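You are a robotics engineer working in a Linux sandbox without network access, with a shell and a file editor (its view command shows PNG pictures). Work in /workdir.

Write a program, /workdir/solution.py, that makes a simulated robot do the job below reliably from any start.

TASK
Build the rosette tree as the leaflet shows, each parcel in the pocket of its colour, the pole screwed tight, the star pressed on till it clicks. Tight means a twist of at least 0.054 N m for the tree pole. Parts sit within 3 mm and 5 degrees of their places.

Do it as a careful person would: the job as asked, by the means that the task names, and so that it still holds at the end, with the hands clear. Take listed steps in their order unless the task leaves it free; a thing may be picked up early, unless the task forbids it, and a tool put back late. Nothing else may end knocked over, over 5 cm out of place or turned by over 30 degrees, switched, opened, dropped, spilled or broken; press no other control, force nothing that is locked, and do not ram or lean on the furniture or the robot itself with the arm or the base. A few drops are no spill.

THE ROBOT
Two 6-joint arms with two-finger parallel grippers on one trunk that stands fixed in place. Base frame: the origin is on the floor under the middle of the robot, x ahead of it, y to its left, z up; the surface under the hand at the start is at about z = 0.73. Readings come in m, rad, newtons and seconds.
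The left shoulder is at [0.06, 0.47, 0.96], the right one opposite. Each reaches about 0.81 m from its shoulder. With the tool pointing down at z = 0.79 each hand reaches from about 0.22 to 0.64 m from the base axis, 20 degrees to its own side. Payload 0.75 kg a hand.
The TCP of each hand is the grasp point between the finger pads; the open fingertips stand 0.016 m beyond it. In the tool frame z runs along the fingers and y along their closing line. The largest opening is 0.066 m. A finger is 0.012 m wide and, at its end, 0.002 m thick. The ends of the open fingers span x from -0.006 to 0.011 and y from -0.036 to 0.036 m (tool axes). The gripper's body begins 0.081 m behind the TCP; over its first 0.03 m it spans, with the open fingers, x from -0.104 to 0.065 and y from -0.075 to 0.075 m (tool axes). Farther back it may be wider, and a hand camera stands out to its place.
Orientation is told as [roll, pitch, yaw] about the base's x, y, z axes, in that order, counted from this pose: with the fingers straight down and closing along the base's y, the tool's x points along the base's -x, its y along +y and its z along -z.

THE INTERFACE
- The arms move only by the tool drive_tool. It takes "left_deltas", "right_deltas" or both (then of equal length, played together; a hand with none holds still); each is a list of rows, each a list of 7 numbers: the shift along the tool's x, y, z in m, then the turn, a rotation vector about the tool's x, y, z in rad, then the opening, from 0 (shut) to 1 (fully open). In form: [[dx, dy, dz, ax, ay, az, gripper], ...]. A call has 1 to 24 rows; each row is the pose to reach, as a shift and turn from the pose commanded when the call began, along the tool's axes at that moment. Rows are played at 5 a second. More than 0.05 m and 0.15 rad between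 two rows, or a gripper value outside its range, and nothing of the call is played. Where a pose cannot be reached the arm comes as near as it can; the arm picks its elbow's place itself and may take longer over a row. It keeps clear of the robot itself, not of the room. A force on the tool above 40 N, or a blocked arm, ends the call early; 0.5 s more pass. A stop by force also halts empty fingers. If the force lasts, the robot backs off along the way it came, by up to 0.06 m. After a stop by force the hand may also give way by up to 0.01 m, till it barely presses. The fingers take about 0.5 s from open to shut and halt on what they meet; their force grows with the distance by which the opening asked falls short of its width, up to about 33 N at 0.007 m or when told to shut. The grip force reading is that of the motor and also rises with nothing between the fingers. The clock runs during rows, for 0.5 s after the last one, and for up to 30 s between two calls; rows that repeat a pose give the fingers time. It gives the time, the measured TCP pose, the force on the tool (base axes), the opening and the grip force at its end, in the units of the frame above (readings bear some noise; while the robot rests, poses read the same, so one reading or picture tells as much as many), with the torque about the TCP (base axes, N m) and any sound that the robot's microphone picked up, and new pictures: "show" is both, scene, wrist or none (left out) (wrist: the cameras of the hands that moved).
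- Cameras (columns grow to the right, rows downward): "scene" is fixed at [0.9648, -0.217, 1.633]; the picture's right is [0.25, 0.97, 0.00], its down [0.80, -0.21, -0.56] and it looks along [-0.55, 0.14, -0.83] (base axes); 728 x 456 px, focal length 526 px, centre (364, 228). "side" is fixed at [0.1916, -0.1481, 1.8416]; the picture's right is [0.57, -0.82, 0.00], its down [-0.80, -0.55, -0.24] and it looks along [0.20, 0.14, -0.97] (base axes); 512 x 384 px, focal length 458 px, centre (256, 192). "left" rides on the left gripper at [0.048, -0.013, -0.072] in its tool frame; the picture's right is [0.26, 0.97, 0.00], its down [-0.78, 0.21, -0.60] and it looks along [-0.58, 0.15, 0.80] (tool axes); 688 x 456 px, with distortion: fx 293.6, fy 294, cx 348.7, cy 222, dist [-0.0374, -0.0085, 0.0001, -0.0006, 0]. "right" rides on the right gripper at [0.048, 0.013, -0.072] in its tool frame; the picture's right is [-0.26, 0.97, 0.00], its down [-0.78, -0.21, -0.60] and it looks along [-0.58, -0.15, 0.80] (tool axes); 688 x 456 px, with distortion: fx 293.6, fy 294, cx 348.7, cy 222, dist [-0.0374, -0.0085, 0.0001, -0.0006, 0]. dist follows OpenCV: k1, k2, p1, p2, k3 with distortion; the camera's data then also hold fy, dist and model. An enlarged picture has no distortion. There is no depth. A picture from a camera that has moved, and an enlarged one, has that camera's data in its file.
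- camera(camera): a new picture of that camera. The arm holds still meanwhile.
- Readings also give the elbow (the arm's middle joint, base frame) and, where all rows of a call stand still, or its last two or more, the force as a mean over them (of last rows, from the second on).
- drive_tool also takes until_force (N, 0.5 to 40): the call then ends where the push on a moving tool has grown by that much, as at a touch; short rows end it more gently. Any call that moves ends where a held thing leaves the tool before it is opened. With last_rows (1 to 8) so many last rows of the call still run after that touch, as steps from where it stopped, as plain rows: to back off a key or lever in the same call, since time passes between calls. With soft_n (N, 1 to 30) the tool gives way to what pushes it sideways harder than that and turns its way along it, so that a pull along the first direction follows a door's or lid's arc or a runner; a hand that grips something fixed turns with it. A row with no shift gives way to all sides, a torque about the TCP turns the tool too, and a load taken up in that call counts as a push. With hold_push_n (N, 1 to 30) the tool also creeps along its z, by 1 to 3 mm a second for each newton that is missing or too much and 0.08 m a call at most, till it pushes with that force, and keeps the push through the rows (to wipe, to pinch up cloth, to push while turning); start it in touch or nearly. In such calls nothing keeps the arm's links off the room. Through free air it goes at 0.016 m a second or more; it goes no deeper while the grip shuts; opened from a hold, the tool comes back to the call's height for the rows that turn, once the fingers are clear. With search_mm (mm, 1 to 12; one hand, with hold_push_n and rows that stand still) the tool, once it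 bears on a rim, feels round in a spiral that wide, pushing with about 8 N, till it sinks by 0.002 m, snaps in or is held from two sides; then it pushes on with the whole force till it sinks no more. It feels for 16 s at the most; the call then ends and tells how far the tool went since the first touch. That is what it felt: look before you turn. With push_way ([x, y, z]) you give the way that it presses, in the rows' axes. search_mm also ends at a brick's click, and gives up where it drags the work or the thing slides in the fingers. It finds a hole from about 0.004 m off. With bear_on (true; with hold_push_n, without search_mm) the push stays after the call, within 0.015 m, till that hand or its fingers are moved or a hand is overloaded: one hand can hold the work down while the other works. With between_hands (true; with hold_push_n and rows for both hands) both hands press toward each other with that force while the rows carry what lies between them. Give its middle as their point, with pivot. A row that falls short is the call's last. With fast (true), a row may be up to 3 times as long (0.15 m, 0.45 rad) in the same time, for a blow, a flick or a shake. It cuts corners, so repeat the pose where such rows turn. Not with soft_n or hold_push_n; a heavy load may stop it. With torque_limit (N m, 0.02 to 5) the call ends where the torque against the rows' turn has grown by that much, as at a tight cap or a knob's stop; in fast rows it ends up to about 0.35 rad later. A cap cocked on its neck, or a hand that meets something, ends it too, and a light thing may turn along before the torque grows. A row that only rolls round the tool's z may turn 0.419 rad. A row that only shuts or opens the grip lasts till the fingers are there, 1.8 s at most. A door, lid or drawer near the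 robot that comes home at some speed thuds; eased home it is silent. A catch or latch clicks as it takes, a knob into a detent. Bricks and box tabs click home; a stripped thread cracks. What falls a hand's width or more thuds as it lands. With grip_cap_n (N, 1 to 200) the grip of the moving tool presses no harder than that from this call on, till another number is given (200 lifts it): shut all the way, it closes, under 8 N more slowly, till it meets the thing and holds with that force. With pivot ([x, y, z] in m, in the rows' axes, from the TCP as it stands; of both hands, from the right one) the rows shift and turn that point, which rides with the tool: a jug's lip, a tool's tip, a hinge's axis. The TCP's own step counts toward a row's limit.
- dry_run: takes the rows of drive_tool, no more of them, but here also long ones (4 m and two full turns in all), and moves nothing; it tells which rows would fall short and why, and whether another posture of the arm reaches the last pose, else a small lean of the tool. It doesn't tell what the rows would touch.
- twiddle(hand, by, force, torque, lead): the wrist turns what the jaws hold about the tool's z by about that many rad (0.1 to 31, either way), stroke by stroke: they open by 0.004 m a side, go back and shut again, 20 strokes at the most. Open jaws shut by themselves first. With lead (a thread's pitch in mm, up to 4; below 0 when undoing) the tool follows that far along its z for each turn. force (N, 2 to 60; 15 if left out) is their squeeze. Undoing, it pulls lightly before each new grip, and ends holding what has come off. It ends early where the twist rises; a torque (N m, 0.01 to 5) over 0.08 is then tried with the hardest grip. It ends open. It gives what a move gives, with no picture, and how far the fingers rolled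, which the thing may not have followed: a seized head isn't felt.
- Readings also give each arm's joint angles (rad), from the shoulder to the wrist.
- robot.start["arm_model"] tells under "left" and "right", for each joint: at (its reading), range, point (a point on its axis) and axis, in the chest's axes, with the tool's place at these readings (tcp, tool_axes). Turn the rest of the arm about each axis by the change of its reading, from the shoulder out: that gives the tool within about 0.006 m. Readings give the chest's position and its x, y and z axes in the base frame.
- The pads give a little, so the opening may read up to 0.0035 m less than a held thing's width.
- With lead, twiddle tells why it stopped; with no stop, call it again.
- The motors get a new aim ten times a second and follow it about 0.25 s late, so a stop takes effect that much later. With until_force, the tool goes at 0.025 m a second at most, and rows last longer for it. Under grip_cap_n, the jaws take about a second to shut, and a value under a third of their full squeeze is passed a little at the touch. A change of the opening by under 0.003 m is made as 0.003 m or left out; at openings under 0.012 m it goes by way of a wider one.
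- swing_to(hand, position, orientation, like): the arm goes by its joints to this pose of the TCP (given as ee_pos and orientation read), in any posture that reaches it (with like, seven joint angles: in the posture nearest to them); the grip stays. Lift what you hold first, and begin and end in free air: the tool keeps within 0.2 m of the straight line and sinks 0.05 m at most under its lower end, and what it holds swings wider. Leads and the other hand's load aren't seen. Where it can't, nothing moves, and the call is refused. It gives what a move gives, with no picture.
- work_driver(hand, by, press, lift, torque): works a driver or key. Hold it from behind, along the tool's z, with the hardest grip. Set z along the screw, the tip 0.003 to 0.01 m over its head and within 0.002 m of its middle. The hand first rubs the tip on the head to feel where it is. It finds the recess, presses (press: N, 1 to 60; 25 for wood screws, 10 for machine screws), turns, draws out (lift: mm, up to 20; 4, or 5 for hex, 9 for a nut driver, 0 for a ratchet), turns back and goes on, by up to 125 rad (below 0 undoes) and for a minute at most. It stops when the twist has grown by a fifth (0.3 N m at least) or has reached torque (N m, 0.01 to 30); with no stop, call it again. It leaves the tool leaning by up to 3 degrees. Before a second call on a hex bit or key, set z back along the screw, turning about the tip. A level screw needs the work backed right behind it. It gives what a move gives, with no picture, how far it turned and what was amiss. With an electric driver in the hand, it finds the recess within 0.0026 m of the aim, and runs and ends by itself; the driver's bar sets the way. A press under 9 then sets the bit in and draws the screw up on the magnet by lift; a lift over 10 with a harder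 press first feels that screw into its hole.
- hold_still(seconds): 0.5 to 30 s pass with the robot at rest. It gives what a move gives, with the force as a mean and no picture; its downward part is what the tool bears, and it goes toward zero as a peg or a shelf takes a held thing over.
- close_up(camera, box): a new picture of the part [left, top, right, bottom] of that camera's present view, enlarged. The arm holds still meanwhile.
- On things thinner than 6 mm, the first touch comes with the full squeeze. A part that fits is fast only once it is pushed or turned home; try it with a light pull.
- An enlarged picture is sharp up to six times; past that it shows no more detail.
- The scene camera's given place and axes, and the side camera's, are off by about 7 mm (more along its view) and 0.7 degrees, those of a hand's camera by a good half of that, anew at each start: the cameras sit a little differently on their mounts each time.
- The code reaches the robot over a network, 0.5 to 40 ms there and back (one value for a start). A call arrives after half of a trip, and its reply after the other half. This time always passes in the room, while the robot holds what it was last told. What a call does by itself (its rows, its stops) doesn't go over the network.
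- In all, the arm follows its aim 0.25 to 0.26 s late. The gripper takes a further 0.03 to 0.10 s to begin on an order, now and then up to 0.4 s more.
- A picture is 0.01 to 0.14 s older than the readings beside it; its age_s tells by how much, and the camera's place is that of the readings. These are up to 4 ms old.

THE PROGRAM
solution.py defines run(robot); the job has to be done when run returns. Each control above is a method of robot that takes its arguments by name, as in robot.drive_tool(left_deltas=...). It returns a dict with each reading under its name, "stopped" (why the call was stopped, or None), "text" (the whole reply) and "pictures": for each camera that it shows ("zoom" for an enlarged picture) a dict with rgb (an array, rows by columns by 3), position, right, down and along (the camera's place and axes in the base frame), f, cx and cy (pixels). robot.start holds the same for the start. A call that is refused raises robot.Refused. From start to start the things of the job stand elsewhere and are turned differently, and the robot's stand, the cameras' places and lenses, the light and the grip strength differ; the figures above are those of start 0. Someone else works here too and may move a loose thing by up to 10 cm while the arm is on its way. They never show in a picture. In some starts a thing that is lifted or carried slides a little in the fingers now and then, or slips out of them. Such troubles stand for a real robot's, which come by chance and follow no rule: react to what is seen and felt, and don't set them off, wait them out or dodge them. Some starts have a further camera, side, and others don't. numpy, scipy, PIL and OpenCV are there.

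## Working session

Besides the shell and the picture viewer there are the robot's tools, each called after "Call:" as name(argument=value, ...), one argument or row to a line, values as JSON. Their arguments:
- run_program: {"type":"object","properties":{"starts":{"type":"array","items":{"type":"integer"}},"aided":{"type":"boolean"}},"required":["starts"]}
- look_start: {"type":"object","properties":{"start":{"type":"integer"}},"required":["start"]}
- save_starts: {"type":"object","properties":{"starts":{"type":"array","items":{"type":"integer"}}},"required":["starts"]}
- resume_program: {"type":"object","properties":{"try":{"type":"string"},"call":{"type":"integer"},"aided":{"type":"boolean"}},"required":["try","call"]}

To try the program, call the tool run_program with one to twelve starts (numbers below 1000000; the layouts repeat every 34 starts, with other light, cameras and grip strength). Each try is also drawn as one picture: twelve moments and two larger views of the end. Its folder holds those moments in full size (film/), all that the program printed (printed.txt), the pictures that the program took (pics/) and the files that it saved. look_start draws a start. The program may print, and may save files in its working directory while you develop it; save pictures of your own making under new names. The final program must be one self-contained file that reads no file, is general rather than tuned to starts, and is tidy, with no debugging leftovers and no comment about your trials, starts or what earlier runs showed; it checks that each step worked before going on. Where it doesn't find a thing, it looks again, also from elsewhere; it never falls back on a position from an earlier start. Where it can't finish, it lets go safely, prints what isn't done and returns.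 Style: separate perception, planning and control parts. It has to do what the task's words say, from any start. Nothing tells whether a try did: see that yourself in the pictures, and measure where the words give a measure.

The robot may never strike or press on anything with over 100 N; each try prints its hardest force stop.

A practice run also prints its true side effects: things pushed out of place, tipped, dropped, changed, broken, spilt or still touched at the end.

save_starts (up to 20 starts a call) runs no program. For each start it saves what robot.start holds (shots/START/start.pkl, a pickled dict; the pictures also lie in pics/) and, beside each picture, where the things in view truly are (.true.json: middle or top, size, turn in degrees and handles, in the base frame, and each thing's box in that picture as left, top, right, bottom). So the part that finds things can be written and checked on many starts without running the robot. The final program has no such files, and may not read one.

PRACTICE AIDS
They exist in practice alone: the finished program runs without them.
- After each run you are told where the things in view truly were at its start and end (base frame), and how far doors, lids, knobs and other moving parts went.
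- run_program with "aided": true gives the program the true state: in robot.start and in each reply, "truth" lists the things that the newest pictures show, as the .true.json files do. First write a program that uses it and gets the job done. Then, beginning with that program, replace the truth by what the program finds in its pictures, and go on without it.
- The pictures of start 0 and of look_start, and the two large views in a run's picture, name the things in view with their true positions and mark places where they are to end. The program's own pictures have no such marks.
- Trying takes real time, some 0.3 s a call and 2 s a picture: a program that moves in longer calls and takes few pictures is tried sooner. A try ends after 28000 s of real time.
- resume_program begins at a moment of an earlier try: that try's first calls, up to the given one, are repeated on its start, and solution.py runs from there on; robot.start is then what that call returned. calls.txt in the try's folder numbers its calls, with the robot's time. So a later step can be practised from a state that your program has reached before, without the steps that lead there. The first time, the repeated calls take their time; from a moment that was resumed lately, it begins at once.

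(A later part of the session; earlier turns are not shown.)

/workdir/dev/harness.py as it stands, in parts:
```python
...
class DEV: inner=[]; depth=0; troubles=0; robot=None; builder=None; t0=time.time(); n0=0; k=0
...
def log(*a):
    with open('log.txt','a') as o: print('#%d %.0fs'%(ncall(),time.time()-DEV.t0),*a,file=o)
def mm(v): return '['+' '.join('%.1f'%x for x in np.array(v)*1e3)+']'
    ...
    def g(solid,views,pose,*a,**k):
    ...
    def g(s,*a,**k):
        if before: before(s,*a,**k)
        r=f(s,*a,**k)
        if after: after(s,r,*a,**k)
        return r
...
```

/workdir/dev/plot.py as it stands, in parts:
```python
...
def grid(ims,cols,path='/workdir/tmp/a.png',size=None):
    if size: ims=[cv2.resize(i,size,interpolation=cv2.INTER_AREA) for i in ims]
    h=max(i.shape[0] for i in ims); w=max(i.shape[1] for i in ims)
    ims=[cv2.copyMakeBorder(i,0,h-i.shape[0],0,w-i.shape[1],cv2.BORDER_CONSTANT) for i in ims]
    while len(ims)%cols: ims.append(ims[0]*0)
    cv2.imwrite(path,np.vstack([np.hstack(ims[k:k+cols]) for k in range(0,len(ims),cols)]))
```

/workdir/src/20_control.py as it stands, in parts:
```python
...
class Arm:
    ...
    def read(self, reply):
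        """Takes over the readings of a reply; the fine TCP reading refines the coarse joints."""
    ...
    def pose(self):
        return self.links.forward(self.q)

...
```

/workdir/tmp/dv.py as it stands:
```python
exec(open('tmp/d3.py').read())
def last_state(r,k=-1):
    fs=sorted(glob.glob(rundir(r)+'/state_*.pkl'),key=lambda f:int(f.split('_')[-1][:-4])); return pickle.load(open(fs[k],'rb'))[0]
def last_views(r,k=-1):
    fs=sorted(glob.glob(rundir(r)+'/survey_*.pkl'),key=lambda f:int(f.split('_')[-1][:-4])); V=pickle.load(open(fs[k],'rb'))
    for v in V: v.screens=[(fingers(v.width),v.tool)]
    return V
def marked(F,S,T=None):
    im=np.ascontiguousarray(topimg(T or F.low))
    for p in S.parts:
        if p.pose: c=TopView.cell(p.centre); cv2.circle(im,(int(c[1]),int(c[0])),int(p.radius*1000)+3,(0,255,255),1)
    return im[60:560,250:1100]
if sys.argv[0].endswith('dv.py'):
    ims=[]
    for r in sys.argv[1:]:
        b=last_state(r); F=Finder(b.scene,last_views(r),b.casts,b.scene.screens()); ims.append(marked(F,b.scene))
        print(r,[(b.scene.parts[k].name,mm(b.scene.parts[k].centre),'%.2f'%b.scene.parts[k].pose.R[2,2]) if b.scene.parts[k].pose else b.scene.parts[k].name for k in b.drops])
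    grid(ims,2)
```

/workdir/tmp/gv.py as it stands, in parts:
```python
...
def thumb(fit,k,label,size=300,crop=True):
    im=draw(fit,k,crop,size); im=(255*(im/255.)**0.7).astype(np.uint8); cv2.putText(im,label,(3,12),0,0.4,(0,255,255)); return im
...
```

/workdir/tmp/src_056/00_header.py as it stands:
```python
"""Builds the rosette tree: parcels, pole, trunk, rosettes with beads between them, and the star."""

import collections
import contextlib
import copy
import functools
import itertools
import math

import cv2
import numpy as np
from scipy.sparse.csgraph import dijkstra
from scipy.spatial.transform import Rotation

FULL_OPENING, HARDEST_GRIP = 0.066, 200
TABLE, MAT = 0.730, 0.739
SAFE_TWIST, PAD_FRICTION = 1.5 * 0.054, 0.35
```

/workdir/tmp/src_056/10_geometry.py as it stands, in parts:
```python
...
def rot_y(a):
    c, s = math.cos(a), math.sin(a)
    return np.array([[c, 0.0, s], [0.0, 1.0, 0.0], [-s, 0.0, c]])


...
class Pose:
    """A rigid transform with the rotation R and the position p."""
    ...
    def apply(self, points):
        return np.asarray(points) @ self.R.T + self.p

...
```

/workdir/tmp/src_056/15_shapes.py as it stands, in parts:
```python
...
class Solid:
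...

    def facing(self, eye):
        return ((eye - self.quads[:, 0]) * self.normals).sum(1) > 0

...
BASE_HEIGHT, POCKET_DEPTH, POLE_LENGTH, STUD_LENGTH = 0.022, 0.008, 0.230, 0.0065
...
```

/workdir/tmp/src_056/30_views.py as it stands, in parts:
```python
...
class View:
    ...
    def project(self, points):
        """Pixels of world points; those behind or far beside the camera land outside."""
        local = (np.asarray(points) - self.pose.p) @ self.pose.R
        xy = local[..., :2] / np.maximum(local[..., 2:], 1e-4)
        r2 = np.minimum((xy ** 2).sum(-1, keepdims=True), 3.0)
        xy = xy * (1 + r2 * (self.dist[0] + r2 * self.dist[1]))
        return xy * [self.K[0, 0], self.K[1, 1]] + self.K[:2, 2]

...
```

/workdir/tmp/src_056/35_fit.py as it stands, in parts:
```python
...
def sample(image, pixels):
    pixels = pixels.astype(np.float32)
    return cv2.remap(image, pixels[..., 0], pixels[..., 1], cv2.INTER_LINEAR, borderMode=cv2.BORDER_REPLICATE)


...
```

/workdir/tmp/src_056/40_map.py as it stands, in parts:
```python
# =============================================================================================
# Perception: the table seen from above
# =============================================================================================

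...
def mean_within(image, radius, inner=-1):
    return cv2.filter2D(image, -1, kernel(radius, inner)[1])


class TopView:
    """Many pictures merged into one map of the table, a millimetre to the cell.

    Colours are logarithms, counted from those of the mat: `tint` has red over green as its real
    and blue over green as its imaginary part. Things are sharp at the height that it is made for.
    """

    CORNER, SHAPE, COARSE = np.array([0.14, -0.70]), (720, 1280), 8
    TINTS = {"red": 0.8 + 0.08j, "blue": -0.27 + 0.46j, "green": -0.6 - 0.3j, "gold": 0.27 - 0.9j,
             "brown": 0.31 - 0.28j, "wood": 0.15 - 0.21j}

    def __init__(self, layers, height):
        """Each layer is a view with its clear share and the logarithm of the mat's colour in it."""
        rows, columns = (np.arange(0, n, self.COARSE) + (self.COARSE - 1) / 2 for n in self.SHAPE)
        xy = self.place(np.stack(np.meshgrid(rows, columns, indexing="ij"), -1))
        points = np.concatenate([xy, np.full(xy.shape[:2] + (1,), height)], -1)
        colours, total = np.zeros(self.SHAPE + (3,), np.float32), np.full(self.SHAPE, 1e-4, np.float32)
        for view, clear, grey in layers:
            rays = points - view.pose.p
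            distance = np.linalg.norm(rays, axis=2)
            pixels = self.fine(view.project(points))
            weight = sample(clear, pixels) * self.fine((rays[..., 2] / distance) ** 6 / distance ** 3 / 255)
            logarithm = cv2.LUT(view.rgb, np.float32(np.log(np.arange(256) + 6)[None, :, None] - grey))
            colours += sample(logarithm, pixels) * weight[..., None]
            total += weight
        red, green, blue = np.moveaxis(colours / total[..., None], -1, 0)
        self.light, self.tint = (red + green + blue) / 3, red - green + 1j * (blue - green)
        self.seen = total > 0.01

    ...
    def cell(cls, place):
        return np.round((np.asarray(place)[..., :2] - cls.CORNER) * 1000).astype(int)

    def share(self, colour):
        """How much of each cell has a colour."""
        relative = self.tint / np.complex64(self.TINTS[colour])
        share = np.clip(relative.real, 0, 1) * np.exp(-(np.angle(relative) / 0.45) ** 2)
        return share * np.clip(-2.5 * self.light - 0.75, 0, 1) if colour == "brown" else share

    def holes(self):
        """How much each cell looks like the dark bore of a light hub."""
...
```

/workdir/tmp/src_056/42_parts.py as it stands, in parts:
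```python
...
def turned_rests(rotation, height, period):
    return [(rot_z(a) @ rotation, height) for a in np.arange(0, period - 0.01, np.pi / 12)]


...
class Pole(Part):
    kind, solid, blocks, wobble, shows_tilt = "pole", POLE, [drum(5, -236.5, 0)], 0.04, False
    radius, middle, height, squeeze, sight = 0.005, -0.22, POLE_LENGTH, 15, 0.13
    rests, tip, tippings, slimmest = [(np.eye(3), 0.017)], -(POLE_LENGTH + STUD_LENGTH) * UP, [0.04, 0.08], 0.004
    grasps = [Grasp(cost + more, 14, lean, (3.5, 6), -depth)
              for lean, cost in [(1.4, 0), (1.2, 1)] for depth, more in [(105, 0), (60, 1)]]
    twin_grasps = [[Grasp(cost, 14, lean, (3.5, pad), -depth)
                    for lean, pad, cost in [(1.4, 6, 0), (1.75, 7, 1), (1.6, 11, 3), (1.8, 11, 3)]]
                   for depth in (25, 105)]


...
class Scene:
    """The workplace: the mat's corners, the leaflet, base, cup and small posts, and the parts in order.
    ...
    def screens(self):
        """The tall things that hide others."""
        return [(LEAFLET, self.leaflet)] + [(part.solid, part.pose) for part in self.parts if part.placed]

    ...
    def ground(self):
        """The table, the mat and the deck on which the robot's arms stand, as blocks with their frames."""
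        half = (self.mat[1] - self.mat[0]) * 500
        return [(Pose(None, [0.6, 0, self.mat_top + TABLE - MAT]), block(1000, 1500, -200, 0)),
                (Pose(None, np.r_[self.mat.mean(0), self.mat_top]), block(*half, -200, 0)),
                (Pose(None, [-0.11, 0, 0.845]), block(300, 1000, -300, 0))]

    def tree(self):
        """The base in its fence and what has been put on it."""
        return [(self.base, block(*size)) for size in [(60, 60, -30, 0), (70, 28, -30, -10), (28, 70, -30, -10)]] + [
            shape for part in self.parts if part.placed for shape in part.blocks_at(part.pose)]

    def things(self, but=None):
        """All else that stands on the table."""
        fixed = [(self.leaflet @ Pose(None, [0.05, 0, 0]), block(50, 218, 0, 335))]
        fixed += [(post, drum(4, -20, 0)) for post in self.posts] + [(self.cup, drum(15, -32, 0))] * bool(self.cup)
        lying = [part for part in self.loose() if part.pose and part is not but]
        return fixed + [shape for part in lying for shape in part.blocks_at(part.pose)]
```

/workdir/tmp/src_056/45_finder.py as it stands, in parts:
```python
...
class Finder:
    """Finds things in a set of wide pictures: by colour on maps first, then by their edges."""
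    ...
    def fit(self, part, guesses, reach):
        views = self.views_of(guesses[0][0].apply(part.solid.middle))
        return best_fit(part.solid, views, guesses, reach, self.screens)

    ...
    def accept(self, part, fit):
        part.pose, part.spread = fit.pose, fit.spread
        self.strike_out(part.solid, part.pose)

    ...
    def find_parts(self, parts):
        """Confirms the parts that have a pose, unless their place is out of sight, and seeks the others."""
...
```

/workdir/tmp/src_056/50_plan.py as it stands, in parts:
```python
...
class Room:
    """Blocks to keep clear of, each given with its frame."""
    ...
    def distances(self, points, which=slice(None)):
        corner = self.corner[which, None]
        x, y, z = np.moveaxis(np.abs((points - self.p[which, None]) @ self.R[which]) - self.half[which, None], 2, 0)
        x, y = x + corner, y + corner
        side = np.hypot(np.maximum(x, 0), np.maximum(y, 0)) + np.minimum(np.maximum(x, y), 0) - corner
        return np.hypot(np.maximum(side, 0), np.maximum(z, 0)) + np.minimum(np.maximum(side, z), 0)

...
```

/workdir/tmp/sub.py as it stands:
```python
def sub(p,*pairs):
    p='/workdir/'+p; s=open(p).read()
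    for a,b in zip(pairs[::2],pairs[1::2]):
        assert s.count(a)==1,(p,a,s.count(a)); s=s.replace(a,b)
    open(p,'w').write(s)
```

View /workdir/tmp/a.png

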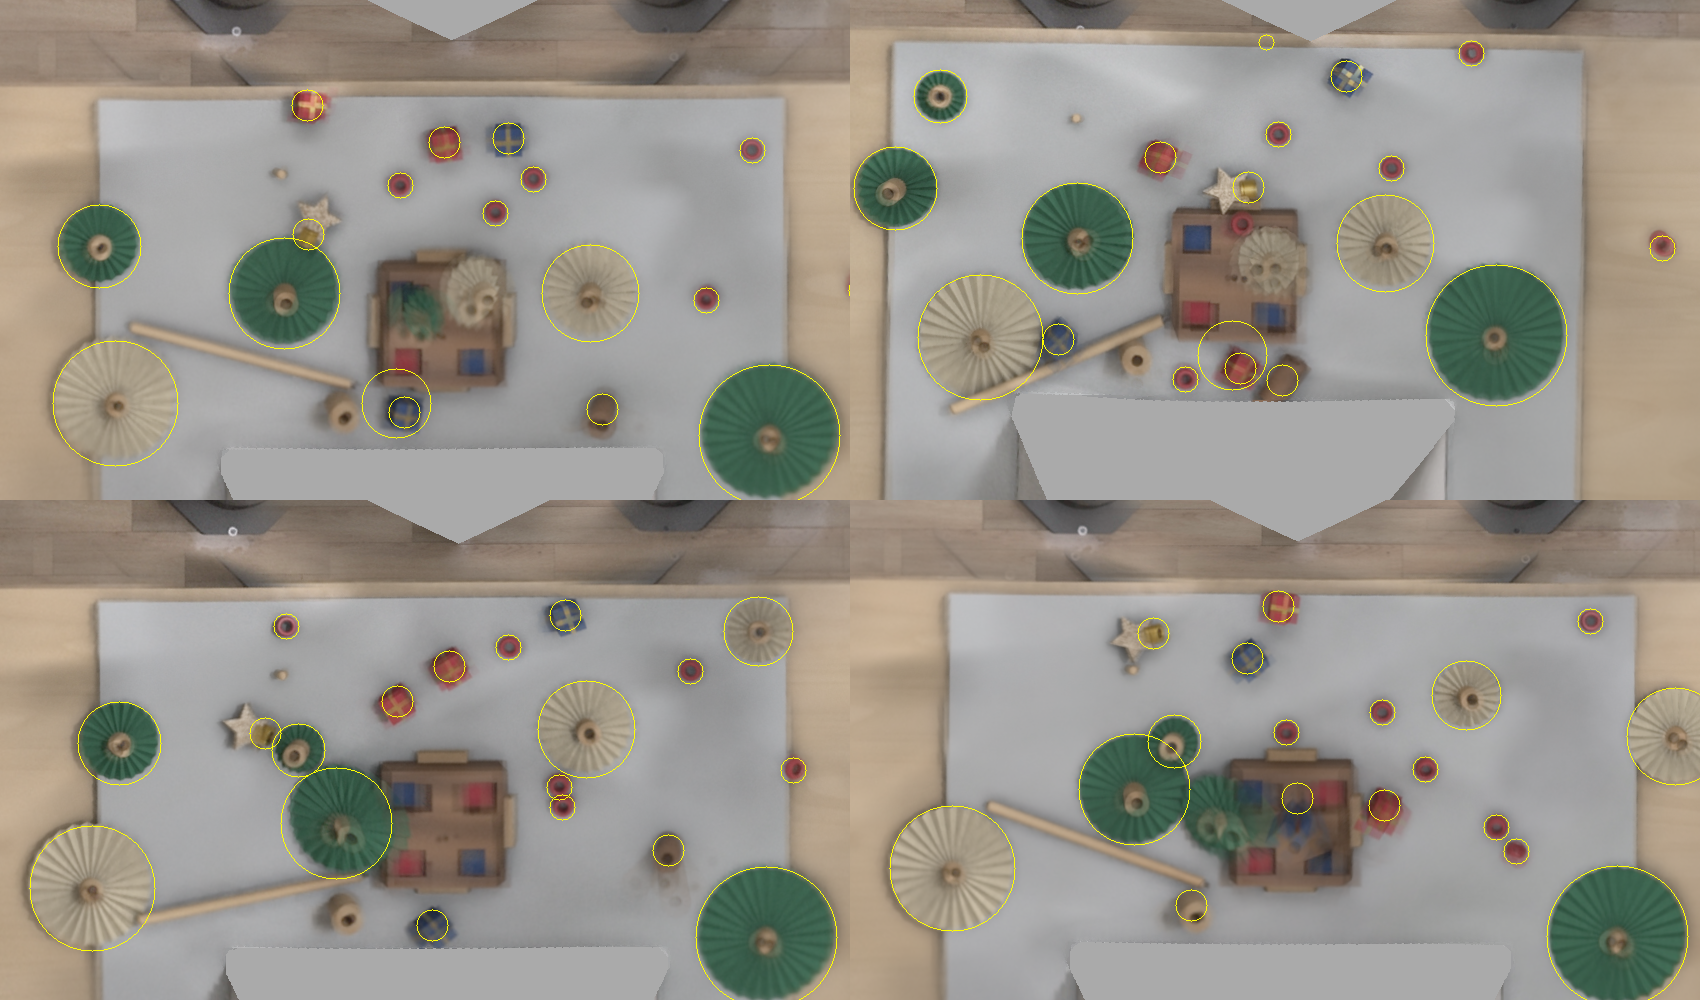

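```bash
cd /workdir && sed -n 1,62p src/30_views.py && sed -n 1,75p src/10_geometry.py; cat > tmp/ti.py <<'E'
exec(open('tmp/dv.py').read())
for r in ['056_start104','056_start107','056_start110','056_start113']:
    b=last_state(r); F=Finder(b.scene,last_views(r,0),b.casts,b.scene.screens()); S=Scene(); S.leaflet,S.mat,S.base=b.scene.leaflet,b.scene.mat,b.scene.base
    F=Finder(S,last_views(r,0),b.casts,S.screens()); F.find_parts(S.parts); T=F.low; o=[]
    def at(n,xy,rad,inner=-1):
        c=tuple(TopView.cell(xy)); o.append('%s %.2f%+.2fj l%.2f'%(n,mean_within(T.tint.real.astype('f'),rad,inner)[c],mean_within(T.tint.imag.astype('f'),rad,inner)[c],mean_within(T.light,rad,inner)[c]))
    for p in S.parts:
        if p.kind=='rosette' and p.colour=='cream': at('cream',p.centre,p.radius*1000-6,16)
        if p.kind=='star': at('star',p.pose.apply([0,0,0.03]),8)
        if p.kind=='trunk': at('trunk',p.centre,8)
    at('base',S.base.p,20,10); at('table',[0.5,0.5],20); print(o)
E
python3 tmp/ti.py
```

```text
# =============================================================================================
# Perception: pictures and self-calibration
# =============================================================================================

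class View:
    """A picture with its camera; `read` is the camera's pose as told, `pose` the true one."""

    def __init__(self, picture, side):
        self.side = side
        self.rgb = np.ascontiguousarray(picture["rgb"])
        f = picture["f"]
        self.K = np.array([[f, 0, picture["cx"]], [0, picture.get("fy", f), picture["cy"]], [0, 0, 1.0]])
        self.dist = np.array(picture.get("dist", np.zeros(5)), float)
        axes = np.array([picture["right"], picture["down"], picture["along"]]).T
        self.read = self.pose = Pose(Rotation.from_matrix(axes).as_matrix(), picture["position"])
        self.size = self.rgb.shape[1::-1]
        self.screens = []

    def moved(self, change):
        """The same picture with a corrected camera pose; what screens the camera rides along."""
        view = copy.copy(self)
        view.pose, view.screens = change @ self.pose, [(solid, change @ pose) for solid, pose in self.screens]
        return view

    def blurred(self, sigma):
        return self.blurred_to(max(-1, round(2 * math.log2(sigma))))

    @functools.lru_cache(8)
    def blurred_to(self, half_octaves):
        return cv2.GaussianBlur(self.rgb.astype(np.float32), (0, 0), 2 ** (half_octaves / 2))

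    def project(self, points):
        """Pixels of world points; those behind or far beside the camera land outside."""
        local = (np.asarray(points) - self.pose.p) @ self.pose.R
        xy = local[..., :2] / np.maximum(local[..., 2:], 1e-4)
        r2 = np.minimum((xy ** 2).sum(-1, keepdims=True), 3.0)
        xy = xy * (1 + r2 * (self.dist[0] + r2 * self.dist[1]))
        return xy * [self.K[0, 0], self.K[1, 1]] + self.K[:2, 2]

    def normalised(self, pixels):
        pixels = np.asarray(pixels, float).reshape(-1, 1, 2)
        return cv2.undistortPointsIter(pixels, self.K, self.dist, None, None, (3, 20, 1e-9))[:, 0]

    def inside(self, pixels, border=0):
        return ((pixels >= border) & (pixels <= np.array(self.size) - 1 - border)).all(-1)


def find_features(view, sift):
    """SIFT features away from the black fingers: normalised places and descriptors."""
    grey = cv2.cvtColor(view.rgb, cv2.COLOR_RGB2GRAY)
    bright = np.percentile(grey, 80)
    dark = (cv2.GaussianBlur(view.rgb.max(2), (0, 0), 1.5) < 0.33 * bright).astype(np.uint8)
    dark = cv2.dilate(cv2.morphologyEx(dark, cv2.MORPH_OPEN, np.ones((15, 15))), np.ones((17, 17)))
    keys, descriptors = sift.detectAndCompute(cv2.convertScaleAbs(grey, alpha=140 / bright), 1 - dark)
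    return view.normalised([k.pt for k in keys]), np.sqrt(descriptors / descriptors.sum(1, keepdims=True))


def match_features(first, second):
    """Index pairs of features that look alike and agree on one relative pose."""
    distance = np.sqrt(np.maximum(2 - 2 * first[1] @ second[1].T, 0))
    best, nearest = distance.argmin(1), np.partition(distance, 1, axis=1)
    mutual = distance.argmin(0)[best] == np.arange(len(best))
# =============================================================================================
# Geometry and kinematics
# =============================================================================================

UP = np.array([0.0, 0.0, 1.0])
TOOL_DOWN = np.diag([-1.0, 1.0, -1.0])


def unit(v):
    return v / np.linalg.norm(v, axis=-1, keepdims=True)


def wrap(angle, period=2 * np.pi):
    return (angle + period / 2) % period - period / 2


def rot_z(a):
    c, s = math.cos(a), math.sin(a)
    return np.array([[c, -s, 0.0], [s, c, 0.0], [0.0, 0.0, 1.0]])


def rot_y(a):
    c, s = math.cos(a), math.sin(a)
    return np.array([[c, 0.0, s], [0.0, 1.0, 0.0], [-s, 0.0, c]])


def rot_exp(vector):
    return cv2.Rodrigues(np.asarray(vector, float))[0]


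def rot_log(matrix):
    return Rotation.from_matrix(matrix).as_rotvec()


def rot_between(a, b):
    """The smallest rotation that takes the unit vector a to b."""
    axis = np.cross(a, b)
    sine = np.linalg.norm(axis)
    return np.eye(3) if sine < 1e-9 else rot_exp(axis / sine * math.atan2(sine, a @ b))


def angle_between(a, b):
    return math.atan2(np.linalg.norm(np.cross(a, b)), a @ b)


def level(heading):
    return np.array([math.cos(heading), math.sin(heading), 0.0])


def tool_axes(heading, lean):
    """Tool axes with a level closing line, the fingers leaning from straight down to `heading`."""
    return rot_z(heading) @ rot_y(-lean) @ TOOL_DOWN


class Pose:
    """A rigid transform with the rotation R and the position p."""

    def __init__(self, R=None, p=(0.0, 0.0, 0.0)):
        self.R = np.eye(3) if R is None else R
        self.p = np.array(p, float)

    def __matmul__(self, other):
        return Pose(self.R @ other.R, self.R @ other.p + self.p)

    def inverse(self):
        return Pose(self.R.T, -self.R.T @ self.p)

    def apply(self, points):
        return np.asarray(points) @ self.R.T + self.p

    def shifted(self, shift):
        return Pose(self.R, self.p + shift)

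    def turned(self, rotation, centre):
        return Pose(rotation @ self.R, rotation @ (self.p - centre) + centre)
['trunk 0.31-0.27j l-0.97', 'cream 0.10-0.20j l-0.17', 'cream 0.09-0.19j l-0.24', 'cream 0.10-0.20j l-0.39', 'star 0.15-0.19j l-0.29', 'base 0.32-0.25j l-0.76', 'table 0.15-0.21j l-0.03']
['trunk 0.30-0.26j l-1.19', 'cream 0.09-0.20j l-0.15', 'cream 0.09-0.20j l-0.20', 'cream 0.10-0.20j l-0.41', 'star 0.12-0.17j l-0.04', 'base 0.32-0.25j l-0.78', 'table 0.15-0.21j l-0.09']
['trunk 0.30-0.26j l-1.02', 'cream 0.10-0.20j l-0.18', 'cream 0.09-0.19j l-0.22', 'cream 0.09-0.19j l-0.34', 'star 0.13-0.18j l-0.07', 'base 0.31-0.24j l-0.77', 'table 0.15-0.21j l-0.03']
['trunk 0.31-0.26j l-1.18', 'cream 0.10-0.20j l-0.16', 'cream 0.10-0.20j l-0.20', 'cream 0.11-0.20j l-0.36', 'star 0.14-0.18j l-0.09', 'base 0.31-0.24j l-0.78', 'table 0.15-0.21j l-0.03']
```

```bash
cd /workdir && cat > tmp/hull.py <<'E'
exec(open('tmp/dv.py').read())
TINTS=dict(TopView.TINTS,pale=0.11-0.195j)
def share_of(logarithm,colour):
    red,green,blue=np.moveaxis(logarithm,-1,0); light=(red+green+blue)/3
    relative=(red-green+1j*(blue-green))/np.complex64(TINTS[colour])
    share=np.clip(relative.real,0,1)*np.exp(-(np.angle(relative)/0.45)**2)
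    return share*np.clip({'brown':-2.5*light-0.75,'pale':5*light+3.25}.get(colour,1),0,1)
class Hull:
    CORNER,CELL=np.array([0.2,-0.56,0.72]),0.004
    def __init__(self,layers,colour,top):
        shape=150,280,int((top-self.CORNER[2])/self.CELL)
        points=(self.CORNER+self.CELL*np.moveaxis(np.indices(shape),0,-1)).reshape(150,-1,3)
        votes,total=0,1.0
        for view,clear,grey in layers:
            pixels=view.project(points); weight=sample(clear,pixels)/np.float32(255)
            votes,total=votes+weight*sample(share_of(np.log(view.rgb+np.float32(6))-np.float32(grey),colour).astype(np.float32),pixels),total+weight
        self.votes=(votes/total).reshape(shape)
    def at(self,points):
        from scipy.ndimage import map_coordinates
        return map_coordinates(self.votes,np.moveaxis((points-self.CORNER)/self.CELL,-1,0),order=1)
if sys.argv[0].endswith('hull.py'):
    ims=[]
    for r,cs in [('056_start104',['green','pale']),('056_start107',['red','pale']),('056_start113',['brown','red'])]:
        b=last_state(r); F=Finder(b.scene,last_views(r),b.casts,b.scene.screens())
        for c in cs:
            t=time.time(); H=Hull(F.layers,c,0.82); print(time.time()-t)
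            row=np.hstack([cv2.resize(H.votes[15:120,40:240,k],None,fx=2,fy=2) for k in (6,9,12,15)]); ims.append(np.uint8(255*row))
    cv2.imwrite('tmp/a.png',np.vstack(ims))
E
python3 tmp/hull.py
```

```text
1.6358563899993896
1.5877506732940674
1.6959919929504395
1.5978138446807861
1.6561932563781738
1.5803265571594238
```

View /workdir/tmp/a.png

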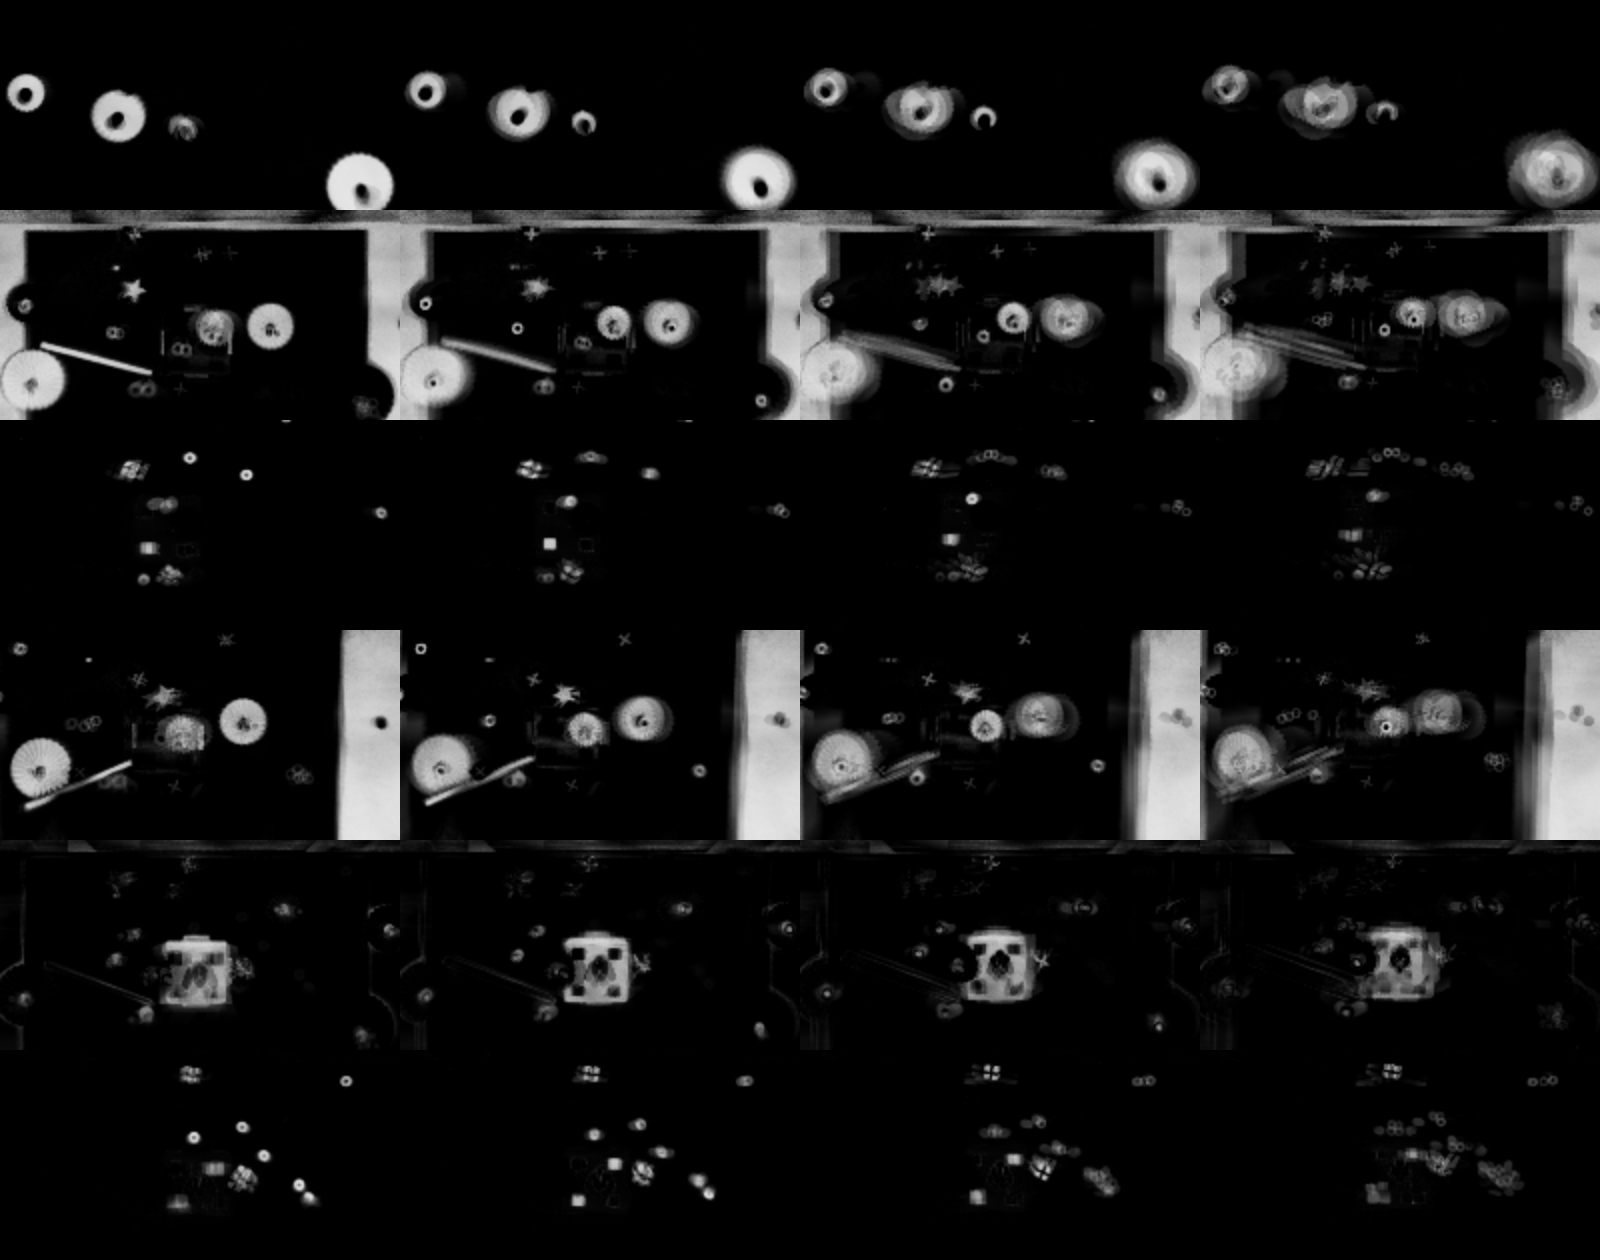

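```bash
cd /workdir && cat > tmp/ed.py <<'E'
exec(open('tmp/sub.py').read())
sub('src/00_header.py','from scipy.sparse','from scipy.ndimage import map_coordinates, uniform_filter\nfrom scipy.sparse')
sub('src/15_shapes.py',
'''    def facing(self, eye):
''','''    def scatter(self, count, rng):
        """Random points of the surface, and the normals there."""
        a, b, c, d = np.moveaxis(self.quads, 1, 0)
        areas = np.linalg.norm(np.cross(c - a, d - b), axis=1)
        which, (u, v) = rng.choice(len(areas), count, p=areas / areas.sum()), rng.random((2, count, 1))
        a, b, c, d = np.moveaxis(self.quads[which], 1, 0)
        return (a + u * (b - a)) * (1 - v) + (d + u * (c - d)) * v, self.normals[which]

    def facing(self, eye):
''')
sub('src/40_map.py',
'''# Perception: the table seen from above
''','''# Perception: colours on and over the table
''',
'''class TopView:
    """Many pictures merged into one map of the table, a millimetre to the cell.

    Colours are logarithms, counted from those of the mat: `tint` has red over green as its real
    and blue over green as its imaginary part. Things are sharp at the height that it is made for.
    """

    CORNER, SHAPE, COARSE = np.array([0.14, -0.70]), (720, 1280), 8
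    TINTS = {"red": 0.8 + 0.08j, "blue": -0.27 + 0.46j, "green": -0.6 - 0.3j, "gold": 0.27 - 0.9j,
             "brown": 0.31 - 0.28j, "wood": 0.15 - 0.21j}

    def __init__(self, layers, height):
        """Each layer is a view with its clear share and the logarithm of the mat's colour in it."""
''','''def logarithms(view, grey):
    """A picture's colours as logarithms, counted from those of the mat."""
    return cv2.LUT(view.rgb, np.float32(np.log(np.arange(256) + 6)[None, :, None] - grey))


class Colours:
    """An image of such logarithms. `tint` has red over green as its real and blue over green as its imaginary part."""

    TINTS = {"red": 0.8 + 0.08j, "blue": -0.27 + 0.46j, "green": -0.6 - 0.3j, "gold": 0.27 - 0.9j,
             "brown": 0.31 - 0.28j, "dark": 0.31 - 0.28j, "wood": 0.15 - 0.21j, "pale": 0.11 - 0.2j}
    SHADES = {"brown": (-0.3, -0.7), "dark": (-0.75, -1.0), "pale": (-0.65, -0.45)}

    def __init__(self, image):
        red, green, blue = np.moveaxis(image, -1, 0)
        self.light, self.tint = (red + green + blue) / 3, red - green + 1j * (blue - green)

    def share(self, colour):
        """How much of each cell has a colour; some of those begin at one brightness and are full at another."""
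        relative = self.tint / np.complex64(self.TINTS[colour])
        begin, full = self.SHADES.get(colour, (-10, -9))
        shade = np.clip((self.light - begin) / (full - begin), 0, 1)
        return shade * np.clip(relative.real, 0, 1) * np.exp(-(np.angle(relative) / 0.45) ** 2)


class TopView(Colours):
    """Many pictures merged into one map, a millimetre to the cell, that is sharp at one height."""

    CORNER, SHAPE, COARSE = np.array([0.14, -0.70]), (720, 1280), 8

    def __init__(self, layers, height):
        """Each layer is a view with its clear share and the logarithm of the mat's colour in it."""
''',
'''            logarithm = cv2.LUT(view.rgb, np.float32(np.log(np.arange(256) + 6)[None, :, None] - grey))
            colours += sample(logarithm, pixels) * weight[..., None]
            total += weight
        red, green, blue = np.moveaxis(colours / total[..., None], -1, 0)
        self.light, self.tint = (red + green + blue) / 3, red - green + 1j * (blue - green)
''','''            colours += sample(logarithms(view, grey), pixels) * weight[..., None]
            total += weight
        super().__init__(colours / total[..., None])
''',
'''    def share(self, colour):
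        """How much of each cell has a colour."""
        relative = self.tint / np.complex64(self.TINTS[colour])
        share = np.clip(relative.real, 0, 1) * np.exp(-(np.angle(relative) / 0.45) ** 2)
        return share * np.clip(-2.5 * self.light - 0.75, 0, 1) if colour == "brown" else share

''','')
open('src/40_map.py','a').write('''

class Hull:
    """For each cell of the space over the table, the share of the pictures that show a colour there."""

    CORNER, CELL, CLIMBERS = np.array([0.2, -0.58, 0.72]), 0.0035, 3000

    def __init__(self, layers, colour, top):
        shape = 160, 330, int((top - self.CORNER[2]) / self.CELL)
        points = self.CORNER + self.CELL * np.moveaxis(np.indices(shape), 0, -1).reshape(shape[0], -1, 3)
        votes, total = 0, 1
        for view, clear, grey in layers:
            pixels, share = view.project(points), Colours(logarithms(view, grey)).share(colour)
            weight = sample(clear, pixels) / np.float32(255)
            votes, total = votes + weight * sample(share, pixels), total + weight
        self.votes = (votes / total).reshape(shape)

    def at(self, points):
        return map_coordinates(self.votes, np.moveaxis(points - self.CORNER, -1, 0) / self.CELL, order=1)

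    def likely_poses(self, solid, rotations, room, rng):
        """Poses in which a solid fills the colour and little of it is left round about, the best ones first.

        Many of them climb there by random steps, from places that stand out and from about some rotations.
        """
        points, normals = solid.scatter(120, rng)
        middle, extent = points.mean(0), np.ptp(points, axis=0).max() / 2
        shells = points - middle + np.array([-0.001, 0.007])[:, None, None] * normals

        def score(turns, places):
            inner, outer = self.at(shells[:, None] @ turns.inv().as_matrix() + places[:, None]).mean(2)
            return inner - 0.8 * outer

        odds = np.maximum(self.votes - uniform_filter(self.votes, 7), 0).ravel().astype(float) ** 3
        cells = np.unravel_index(rng.choice(len(odds), 4 * self.CLIMBERS, p=odds / odds.sum()), self.votes.shape)
        places = self.CORNER + self.CELL * np.transpose(cells)
        places = places[room.distances(places).min(0) > 0][:self.CLIMBERS]
        tilts = Rotation.from_rotvec(rng.normal(size=places.shape) * [1, 1, 0] * min(0.3, 0.01 / extent))
        turns = tilts * Rotation.from_matrix(rng.choice(rotations, len(places)))
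        scores = score(turns, places)
        for step in np.geomspace(0.012, 0.0007, 50):
            shifts, swings = rng.normal(size=(2, *places.shape)) * step * rng.random((2, len(places), 1))
            tried = Rotation.from_rotvec(swings / max(extent, 0.04)) * turns, places + shifts
            better = (new := score(*tried)) > scores
            turns[better], places[better], scores[better] = tried[0][better], tried[1][better], new[better]
        for k in np.argsort(-scores):
            pose = Pose(turns[k].as_matrix(), places[k]) @ Pose(None, -middle)
            if (room.distances(pose.apply(points)).min(0) < 0.001).mean() < 0.45:
                yield scores[k], pose
''')
sub('src/42_parts.py','''    radius, middle, height, squeeze, sight = 0.005, -0.22, POLE_LENGTH, 15, 0.13
''','''    radius, middle, height, squeeze, sight = 0.005, -0.22, POLE_LENGTH, 15, 0.13
    falls = turned_rests(rot_y(np.pi / 2), 0.005, 2 * np.pi)
''')
E
python3 tmp/ed.py; cat > tmp/h4.py <<'E'
exec(open('tmp/dv.py').read())
TINT={'cream':'pale','gold':'pale','wooden':'pale','brown':'dark'}
def setup(r):
    b=last_state(r,-2); S=b.scene; F=Finder(S,last_views(r),b.casts,S.screens())
    for p in S.parts:
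        if p.pose:
            fit,p.pose=F.fit(p,[(p.pose,p.spread)],0.004),None
            if fit.support>0.8*p.sure: F.accept(p,fit)
    return b,S,F
if sys.argv[0].endswith('h4.py'):
  ims=[]
  for r in sys.argv[1:]:
    b,S,F=setup(r)
    for p in sorted([p for p in S.parts if not p.pose],key=lambda p:Finder.ORDER.index(p.kind)):
        t=time.time(); H=Hull(F.layers,TINT.get(p.colour,p.colour),0.83); t1=time.time()
        room=Room(S.ground()+S.tree()+S.things()); rng=np.random.default_rng(0)
        P=list(itertools.islice(H.likely_poses(p.solid,[R for R,_ in p.rests+p.falls],room,rng),1500)); t2=time.time()
        groups=[]
        for s,pose in P:
            c=pose.apply(p.solid.middle); g=next((g for g in groups if np.linalg.norm(g[0]-c)<0.012),None)
            if g: g[2].append(pose)
            else: groups.append((c,s,[pose]))
        out=[]
        for c,s,poses in groups[:4]:
            f=F.fit(p,[(q,[0.005]*3+[0.15]*3) for q in poses[:60]],0.006); out.append((f,s,c,len(poses)))
        print(r[-3:],p.name,'%.0f %.0f %.0fs'%(t1-t,t2-t1,time.time()-t2),' | '.join('%.2f sup %.2f n%d %s %s z%.2f'%(s,f.support,n,mm(f.pose.apply(p.solid.middle)),mm(f.pose.apply(p.solid.middle)-c),f.pose.R[2,2]) for f,s,c,n in out[:3]),flush=True)
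        f=max(out,key=lambda o:o[0].support)[0]; ims+= [thumb(f,j,r[-3:]+p.name+' %.2f'%f.support,200) for j in range(2)]
        if f.support>p.sure: F.accept(p,f)
  grid(ims,8); os.rename('tmp/a.png','tmp/a%s.png'%sys.argv[1][-3:])
E
(OMP_NUM_THREADS=1 python3 tmp/h4.py 056_start104 056_start107 > tmp/o1.txt 2>&1 & sleep 5; OMP_NUM_THREADS=1 python3 tmp/h4.py 056_start110 056_start113 > tmp/o2.txt 2>&1; wait); cat tmp/o1.txt tmp/o2.txt
```

```text
104 little cream rosette 3 4 2s 0.38 sup 0.29 n16 [552.7 -197.6 754.5] [-14.9 -5.0 -1.8] z0.80 | 0.37 sup 0.25 n20 [548.6 -230.3 747.5] [-8.0 5.9 -8.7] z0.84 | 0.37 sup 0.35 n12 [555.8 -211.5 747.6] [-8.2 -1.7 -7.8] z0.77
104 tiny green rosette 3 3 1s 0.36 sup 0.43 n10 [472.5 -348.7 759.4] [-5.3 7.6 1.9] z0.41 | 0.35 sup 0.36 n10 [458.3 -371.6 758.3] [-9.3 3.0 1.2] z0.53 | 0.35 sup 0.40 n10 [468.7 -339.1 762.7] [-2.7 -4.7 0.7] z0.41
104 gold star 3 3 1s 0.38 sup 0.08 n2 [748.5 -365.3 733.4] [2.3 5.1 1.0] z-0.24 | 0.34 sup 0.15 n6 [740.8 349.9 734.8] [-5.4 -3.3 0.7] z-0.29 | 0.34 sup 0.07 n1 [751.2 -362.1 742.3] [3.3 -2.5 0.2] z0.99
104 brown trunk 3 3 2s 0.25 sup 0.34 n42 [469.8 -44.7 755.8] [6.3 -2.1 -6.6] z-0.42 | 0.24 sup 0.34 n10 [470.3 -51.4 752.5] [0.1 2.9 0.4] z-0.38 | 0.23 sup 0.29 n38 [463.9 -5.8 761.1] [-6.2 8.3 7.6] z-0.48
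104 red bead 3 3 2s 0.48 sup 0.66 n161 [378.8 82.6 742.2] [-0.4 -0.4 -0.2] z1.00 | 0.44 sup 0.70 n212 [500.2 255.3 741.4] [-0.2 -0.2 -0.3] z0.98 | 0.39 sup 0.58 n16 [349.0 301.2 744.7] [0.0 0.6 -3.4] z0.99
104 red bead 3 3 2s 0.48 sup 0.67 n183 [378.9 83.0 742.5] [-0.4 0.4 0.6] z0.99 | 0.37 sup 0.49 n24 [410.8 44.5 745.4] [0.9 -1.1 -3.7] z0.94 | 0.37 sup 0.53 n22 [349.1 301.1 744.1] [0.9 -0.2 -5.4] z0.86
104 wooden pole 3 3 2s 0.46 sup 0.54 n9 [563.5 -187.7 741.7] [-0.1 -4.0 -2.3] z-0.00 | 0.44 sup 0.50 n5 [550.6 -229.4 746.1] [1.5 3.5 1.6] z0.00 | 0.44 sup 0.49 n1 [551.9 -223.1 746.4] [0.1 -4.5 0.5] z0.01
107 blue parcel 3 3 3s 0.28 sup 0.56 n474 [542.5 -238.5 748.3] [8.9 0.4 0.2] z0.00 | 0.24 sup 0.34 n18 [547.6 -243.8 741.4] [5.3 3.5 0.3] z-0.56 | 0.23 sup 0.41 n85 [427.6 -98.4 764.8] [-0.6 -1.3 -0.5] z-0.29
107 huge cream rosette 3 4 1s 0.39 sup 0.00 n1 [577.6 489.6 832.7] [-2.5 -0.3 -0.7] z0.99 | 0.38 sup 0.00 n1 [482.3 -443.9 833.1] [0.4 6.2 0.7] z1.00 | 0.38 sup 0.08 n1 [485.7 -429.9 833.6] [-3.1 3.0 -1.9] z1.00
107 little cream rosette 3 3 1s 0.36 sup 0.02 n1 [656.3 -457.9 833.9] [4.7 -4.7 1.9] z1.00 | 0.34 sup 0.02 n1 [495.8 -440.2 834.3] [-0.6 7.7 0.9] z1.00 | 0.33 sup 0.03 n1 [569.9 296.5 832.6] [0.4 -8.5 0.3] z1.00
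107 gold star 3 3 1s 0.34 sup 0.04 n1 [646.9 -439.7 817.3] [4.6 4.7 0.4] z0.08 | 0.33 sup 0.05 n5 [745.2 -392.4 789.0] [-0.3 7.6 -1.3] z-0.01 | 0.33 sup 0.00 n1 [588.8 451.0 817.3] [1.9 -0.2 -0.2] z0.07
107 brown trunk 3 3 2s 0.20 sup 0.33 n54 [414.0 -43.5 759.3] [4.7 -10.7 -8.4] z0.27 | 0.19 sup 0.34 n20 [420.5 -15.1 754.0] [2.5 -3.6 -1.1] z-0.17 | 0.19 sup 0.28 n22 [406.2 -24.1 780.9] [-1.7 -3.5 7.1] z-0.36
107 red bead 3 2 2s 0.48 sup 0.73 n200 [334.0 -21.8 743.6] [-0.1 0.1 -0.4] z0.99 | 0.46 sup 0.64 n223 [417.2 -58.5 765.1] [-0.3 0.9 1.4] z1.00 | 0.38 sup 0.37 n49 [504.8 -100.7 761.0] [4.4 -0.1 -1.5] z0.72
107 red bead 3 3 2s 0.46 sup 0.64 n228 [417.3 -58.6 764.9] [0.2 0.1 0.2] z1.00 | 0.38 sup 0.47 n32 [367.8 92.7 746.2] [1.0 -0.6 -4.4] z0.92 | 0.36 sup 0.44 n65 [503.7 -99.1 765.5] [5.1 -0.2 1.5] z0.60
107 wooden pole 3 3 2s 0.48 sup 0.19 n1 [750.1 224.5 815.3] [0.1 -4.0 -0.3] z0.01 | 0.40 sup 0.01 n1 [571.8 437.9 820.1] [-4.0 1.8 -0.5] z-0.01 | 0.37 sup 0.44 n2 [591.2 282.6 737.3] [4.0 -2.5 -1.2] z-0.01
110 red parcel 3 3 3s 0.36 sup 0.31 n157 [499.7 110.2 740.6] [1.5 -1.3 -1.5] z0.89 | 0.32 sup 0.28 n64 [482.9 106.9 748.5] [-5.6 0.6 0.5] z-0.46 | 0.29 sup 0.35 n43 [481.5 21.5 765.1] [1.2 -7.6 1.7] z-0.18
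110 large green rosette 3 3 1s 0.31 sup 0.25 n3 [668.5 303.9 766.8] [-3.1 6.7 1.2] z0.79 | 0.27 sup 0.29 n7 [649.6 320.4 766.4] [-14.7 2.0 -4.5] z0.93 | 0.27 sup 0.25 n4 [663.2 302.7 771.3] [2.2 0.4 -0.4] z0.80
110 tiny green rosette 3 3 1s 0.35 sup 0.34 n22 [466.0 -323.1 768.2] [-1.4 -4.2 -0.5] z0.41 | 0.34 sup 0.45 n12 [450.3 -305.8 766.6] [-13.7 3.0 3.5] z0.41 | 0.34 sup 0.39 n10 [462.1 -338.3 759.0] [-8.3 6.6 -1.5] z0.56
110 gold star 3 3 1s 0.39 sup 0.12 n4 [737.4 347.4 734.4] [-7.1 -5.0 3.5] z0.34 | 0.37 sup 0.10 n5 [744.9 -363.8 732.0] [-2.4 6.5 -0.5] z0.06 | 0.33 sup 0.02 n2 [530.1 388.0 815.9] [6.2 -9.6 -0.1] z0.11
110 brown trunk 3 3 3s 0.25 sup 0.91 n110 [550.1 218.1 751.2] [1.8 -2.7 -4.9] z-1.00 | 0.23 sup 0.28 n52 [470.9 -12.6 757.2] [10.0 1.6 -10.0] z-0.22 | 0.22 sup 0.23 n44 [469.9 18.2 757.6] [7.5 3.4 -7.2] z0.35
110 red bead 3 3 2s 0.42 sup 0.67 n135 [486.4 108.7 742.2] [0.3 0.3 -1.3] z0.99 | 0.40 sup 0.67 n104 [507.0 112.0 742.6] [-0.6 -0.2 0.4] z0.98 | 0.38 sup 0.42 n48 [485.7 29.6 760.6] [5.0 2.8 -2.1] z0.71
110 red bead 3 3 2s 0.42 sup 0.65 n129 [485.9 108.4 742.7] [-0.1 -0.1 -1.0] z0.97 | 0.38 sup 0.43 n31 [369.6 240.3 746.5] [0.9 -0.7 -4.5] z0.72 | 0.38 sup 0.62 n38 [346.2 59.7 746.5] [0.5 -1.6 -3.1] z1.00
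110 wooden pole 3 4 3s 0.41 sup 0.58 n8 [597.6 -204.8 747.2] [-1.7 6.6 -1.9] z-0.04 | 0.40 sup 0.54 n15 [604.2 -239.7 748.3] [-0.4 -0.5 -0.1] z0.00 | 0.38 sup 0.48 n5 [609.6 -272.0 750.3] [0.9 -0.1 -1.3] z-0.05
113 blue parcel 3 2 2s 0.25 sup 0.51 n420 [497.0 -3.7 774.4] [-1.0 -0.8 -1.4] z-0.13 | 0.24 sup 0.38 n298 [491.1 1.3 784.8] [3.5 2.4 2.1] z-0.18 | 0.22 sup 0.28 n118 [475.5 -37.2 767.0] [0.0 8.3 -2.0] z-0.15
113 small green rosette 3 2 1s 0.33 sup 0.77 n1 [524.6 -184.0 766.0] [1.5 -6.6 -0.2] z0.68 | 0.32 sup 0.21 n3 [677.9 323.4 767.6] [-0.2 0.6 1.9] z0.81 | 0.32 sup 0.31 n5 [512.5 -185.3 771.2] [0.7 7.2 4.8] z0.76
113 tiny green rosette 3 2 1s 0.30 sup 0.35 n34 [467.2 -107.0 814.5] [7.0 -12.6 -3.3] z0.57 | 0.29 sup 0.39 n27 [522.4 -83.7 782.8] [-15.0 -5.8 2.0] z0.77 | 0.29 sup 0.42 n6 [472.8 -77.9 758.5] [-1.3 2.5 0.4] z-0.42
113 gold star 3 3 1s 0.36 sup 0.10 n4 [745.4 341.7 733.2] [-2.4 -11.7 3.6] z0.97 | 0.36 sup 0.11 n2 [741.7 -372.4 731.2] [-1.3 6.7 0.3] z0.93 | 0.35 sup 0.00 n1 [482.9 567.0 811.2] [0.6 6.1 -0.1] z-0.27
113 brown trunk 3 3 2s 0.25 sup 0.24 n80 [467.7 -2.6 766.9] [9.7 11.3 -2.5] z-0.74 | 0.25 sup 0.33 n43 [464.9 -43.3 764.2] [1.8 -15.0 0.7] z-0.40 | 0.24 sup 0.25 n59 [466.4 -2.6 762.9] [2.3 -1.2 0.0] z-0.76
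113 red bead 3 2 2s 0.46 sup 0.70 n227 [548.4 215.9 750.7] [-0.9 -0.0 0.8] z0.01 | 0.43 sup 0.67 n232 [468.6 125.5 745.5] [0.3 0.5 -1.1] z0.98 | 0.41 sup 0.44 n39 [475.9 28.5 765.5] [-1.9 2.7 -0.1] z0.57
113 red bead 3 2 1s 0.43 sup 0.67 n225 [468.6 125.3 745.6] [0.4 0.2 -1.3] z0.98 | 0.38 sup 0.47 n40 [473.6 27.7 768.3] [-2.3 3.2 0.7] z0.52 | 0.37 sup 0.58 n28 [410.3 81.3 748.2] [1.3 0.8 -4.2] z0.98
113 wooden pole 2 3 2s 0.46 sup 0.66 n3 [551.8 -184.7 745.4] [0.8 -0.3 -2.4] z0.00 | 0.41 sup 0.58 n7 [533.2 -234.9 747.0] [4.6 6.7 -2.0] z-0.01 | 0.41 sup 0.58 n9 [542.9 -209.4 745.5] [4.4 8.9 -1.8] z0.01
```

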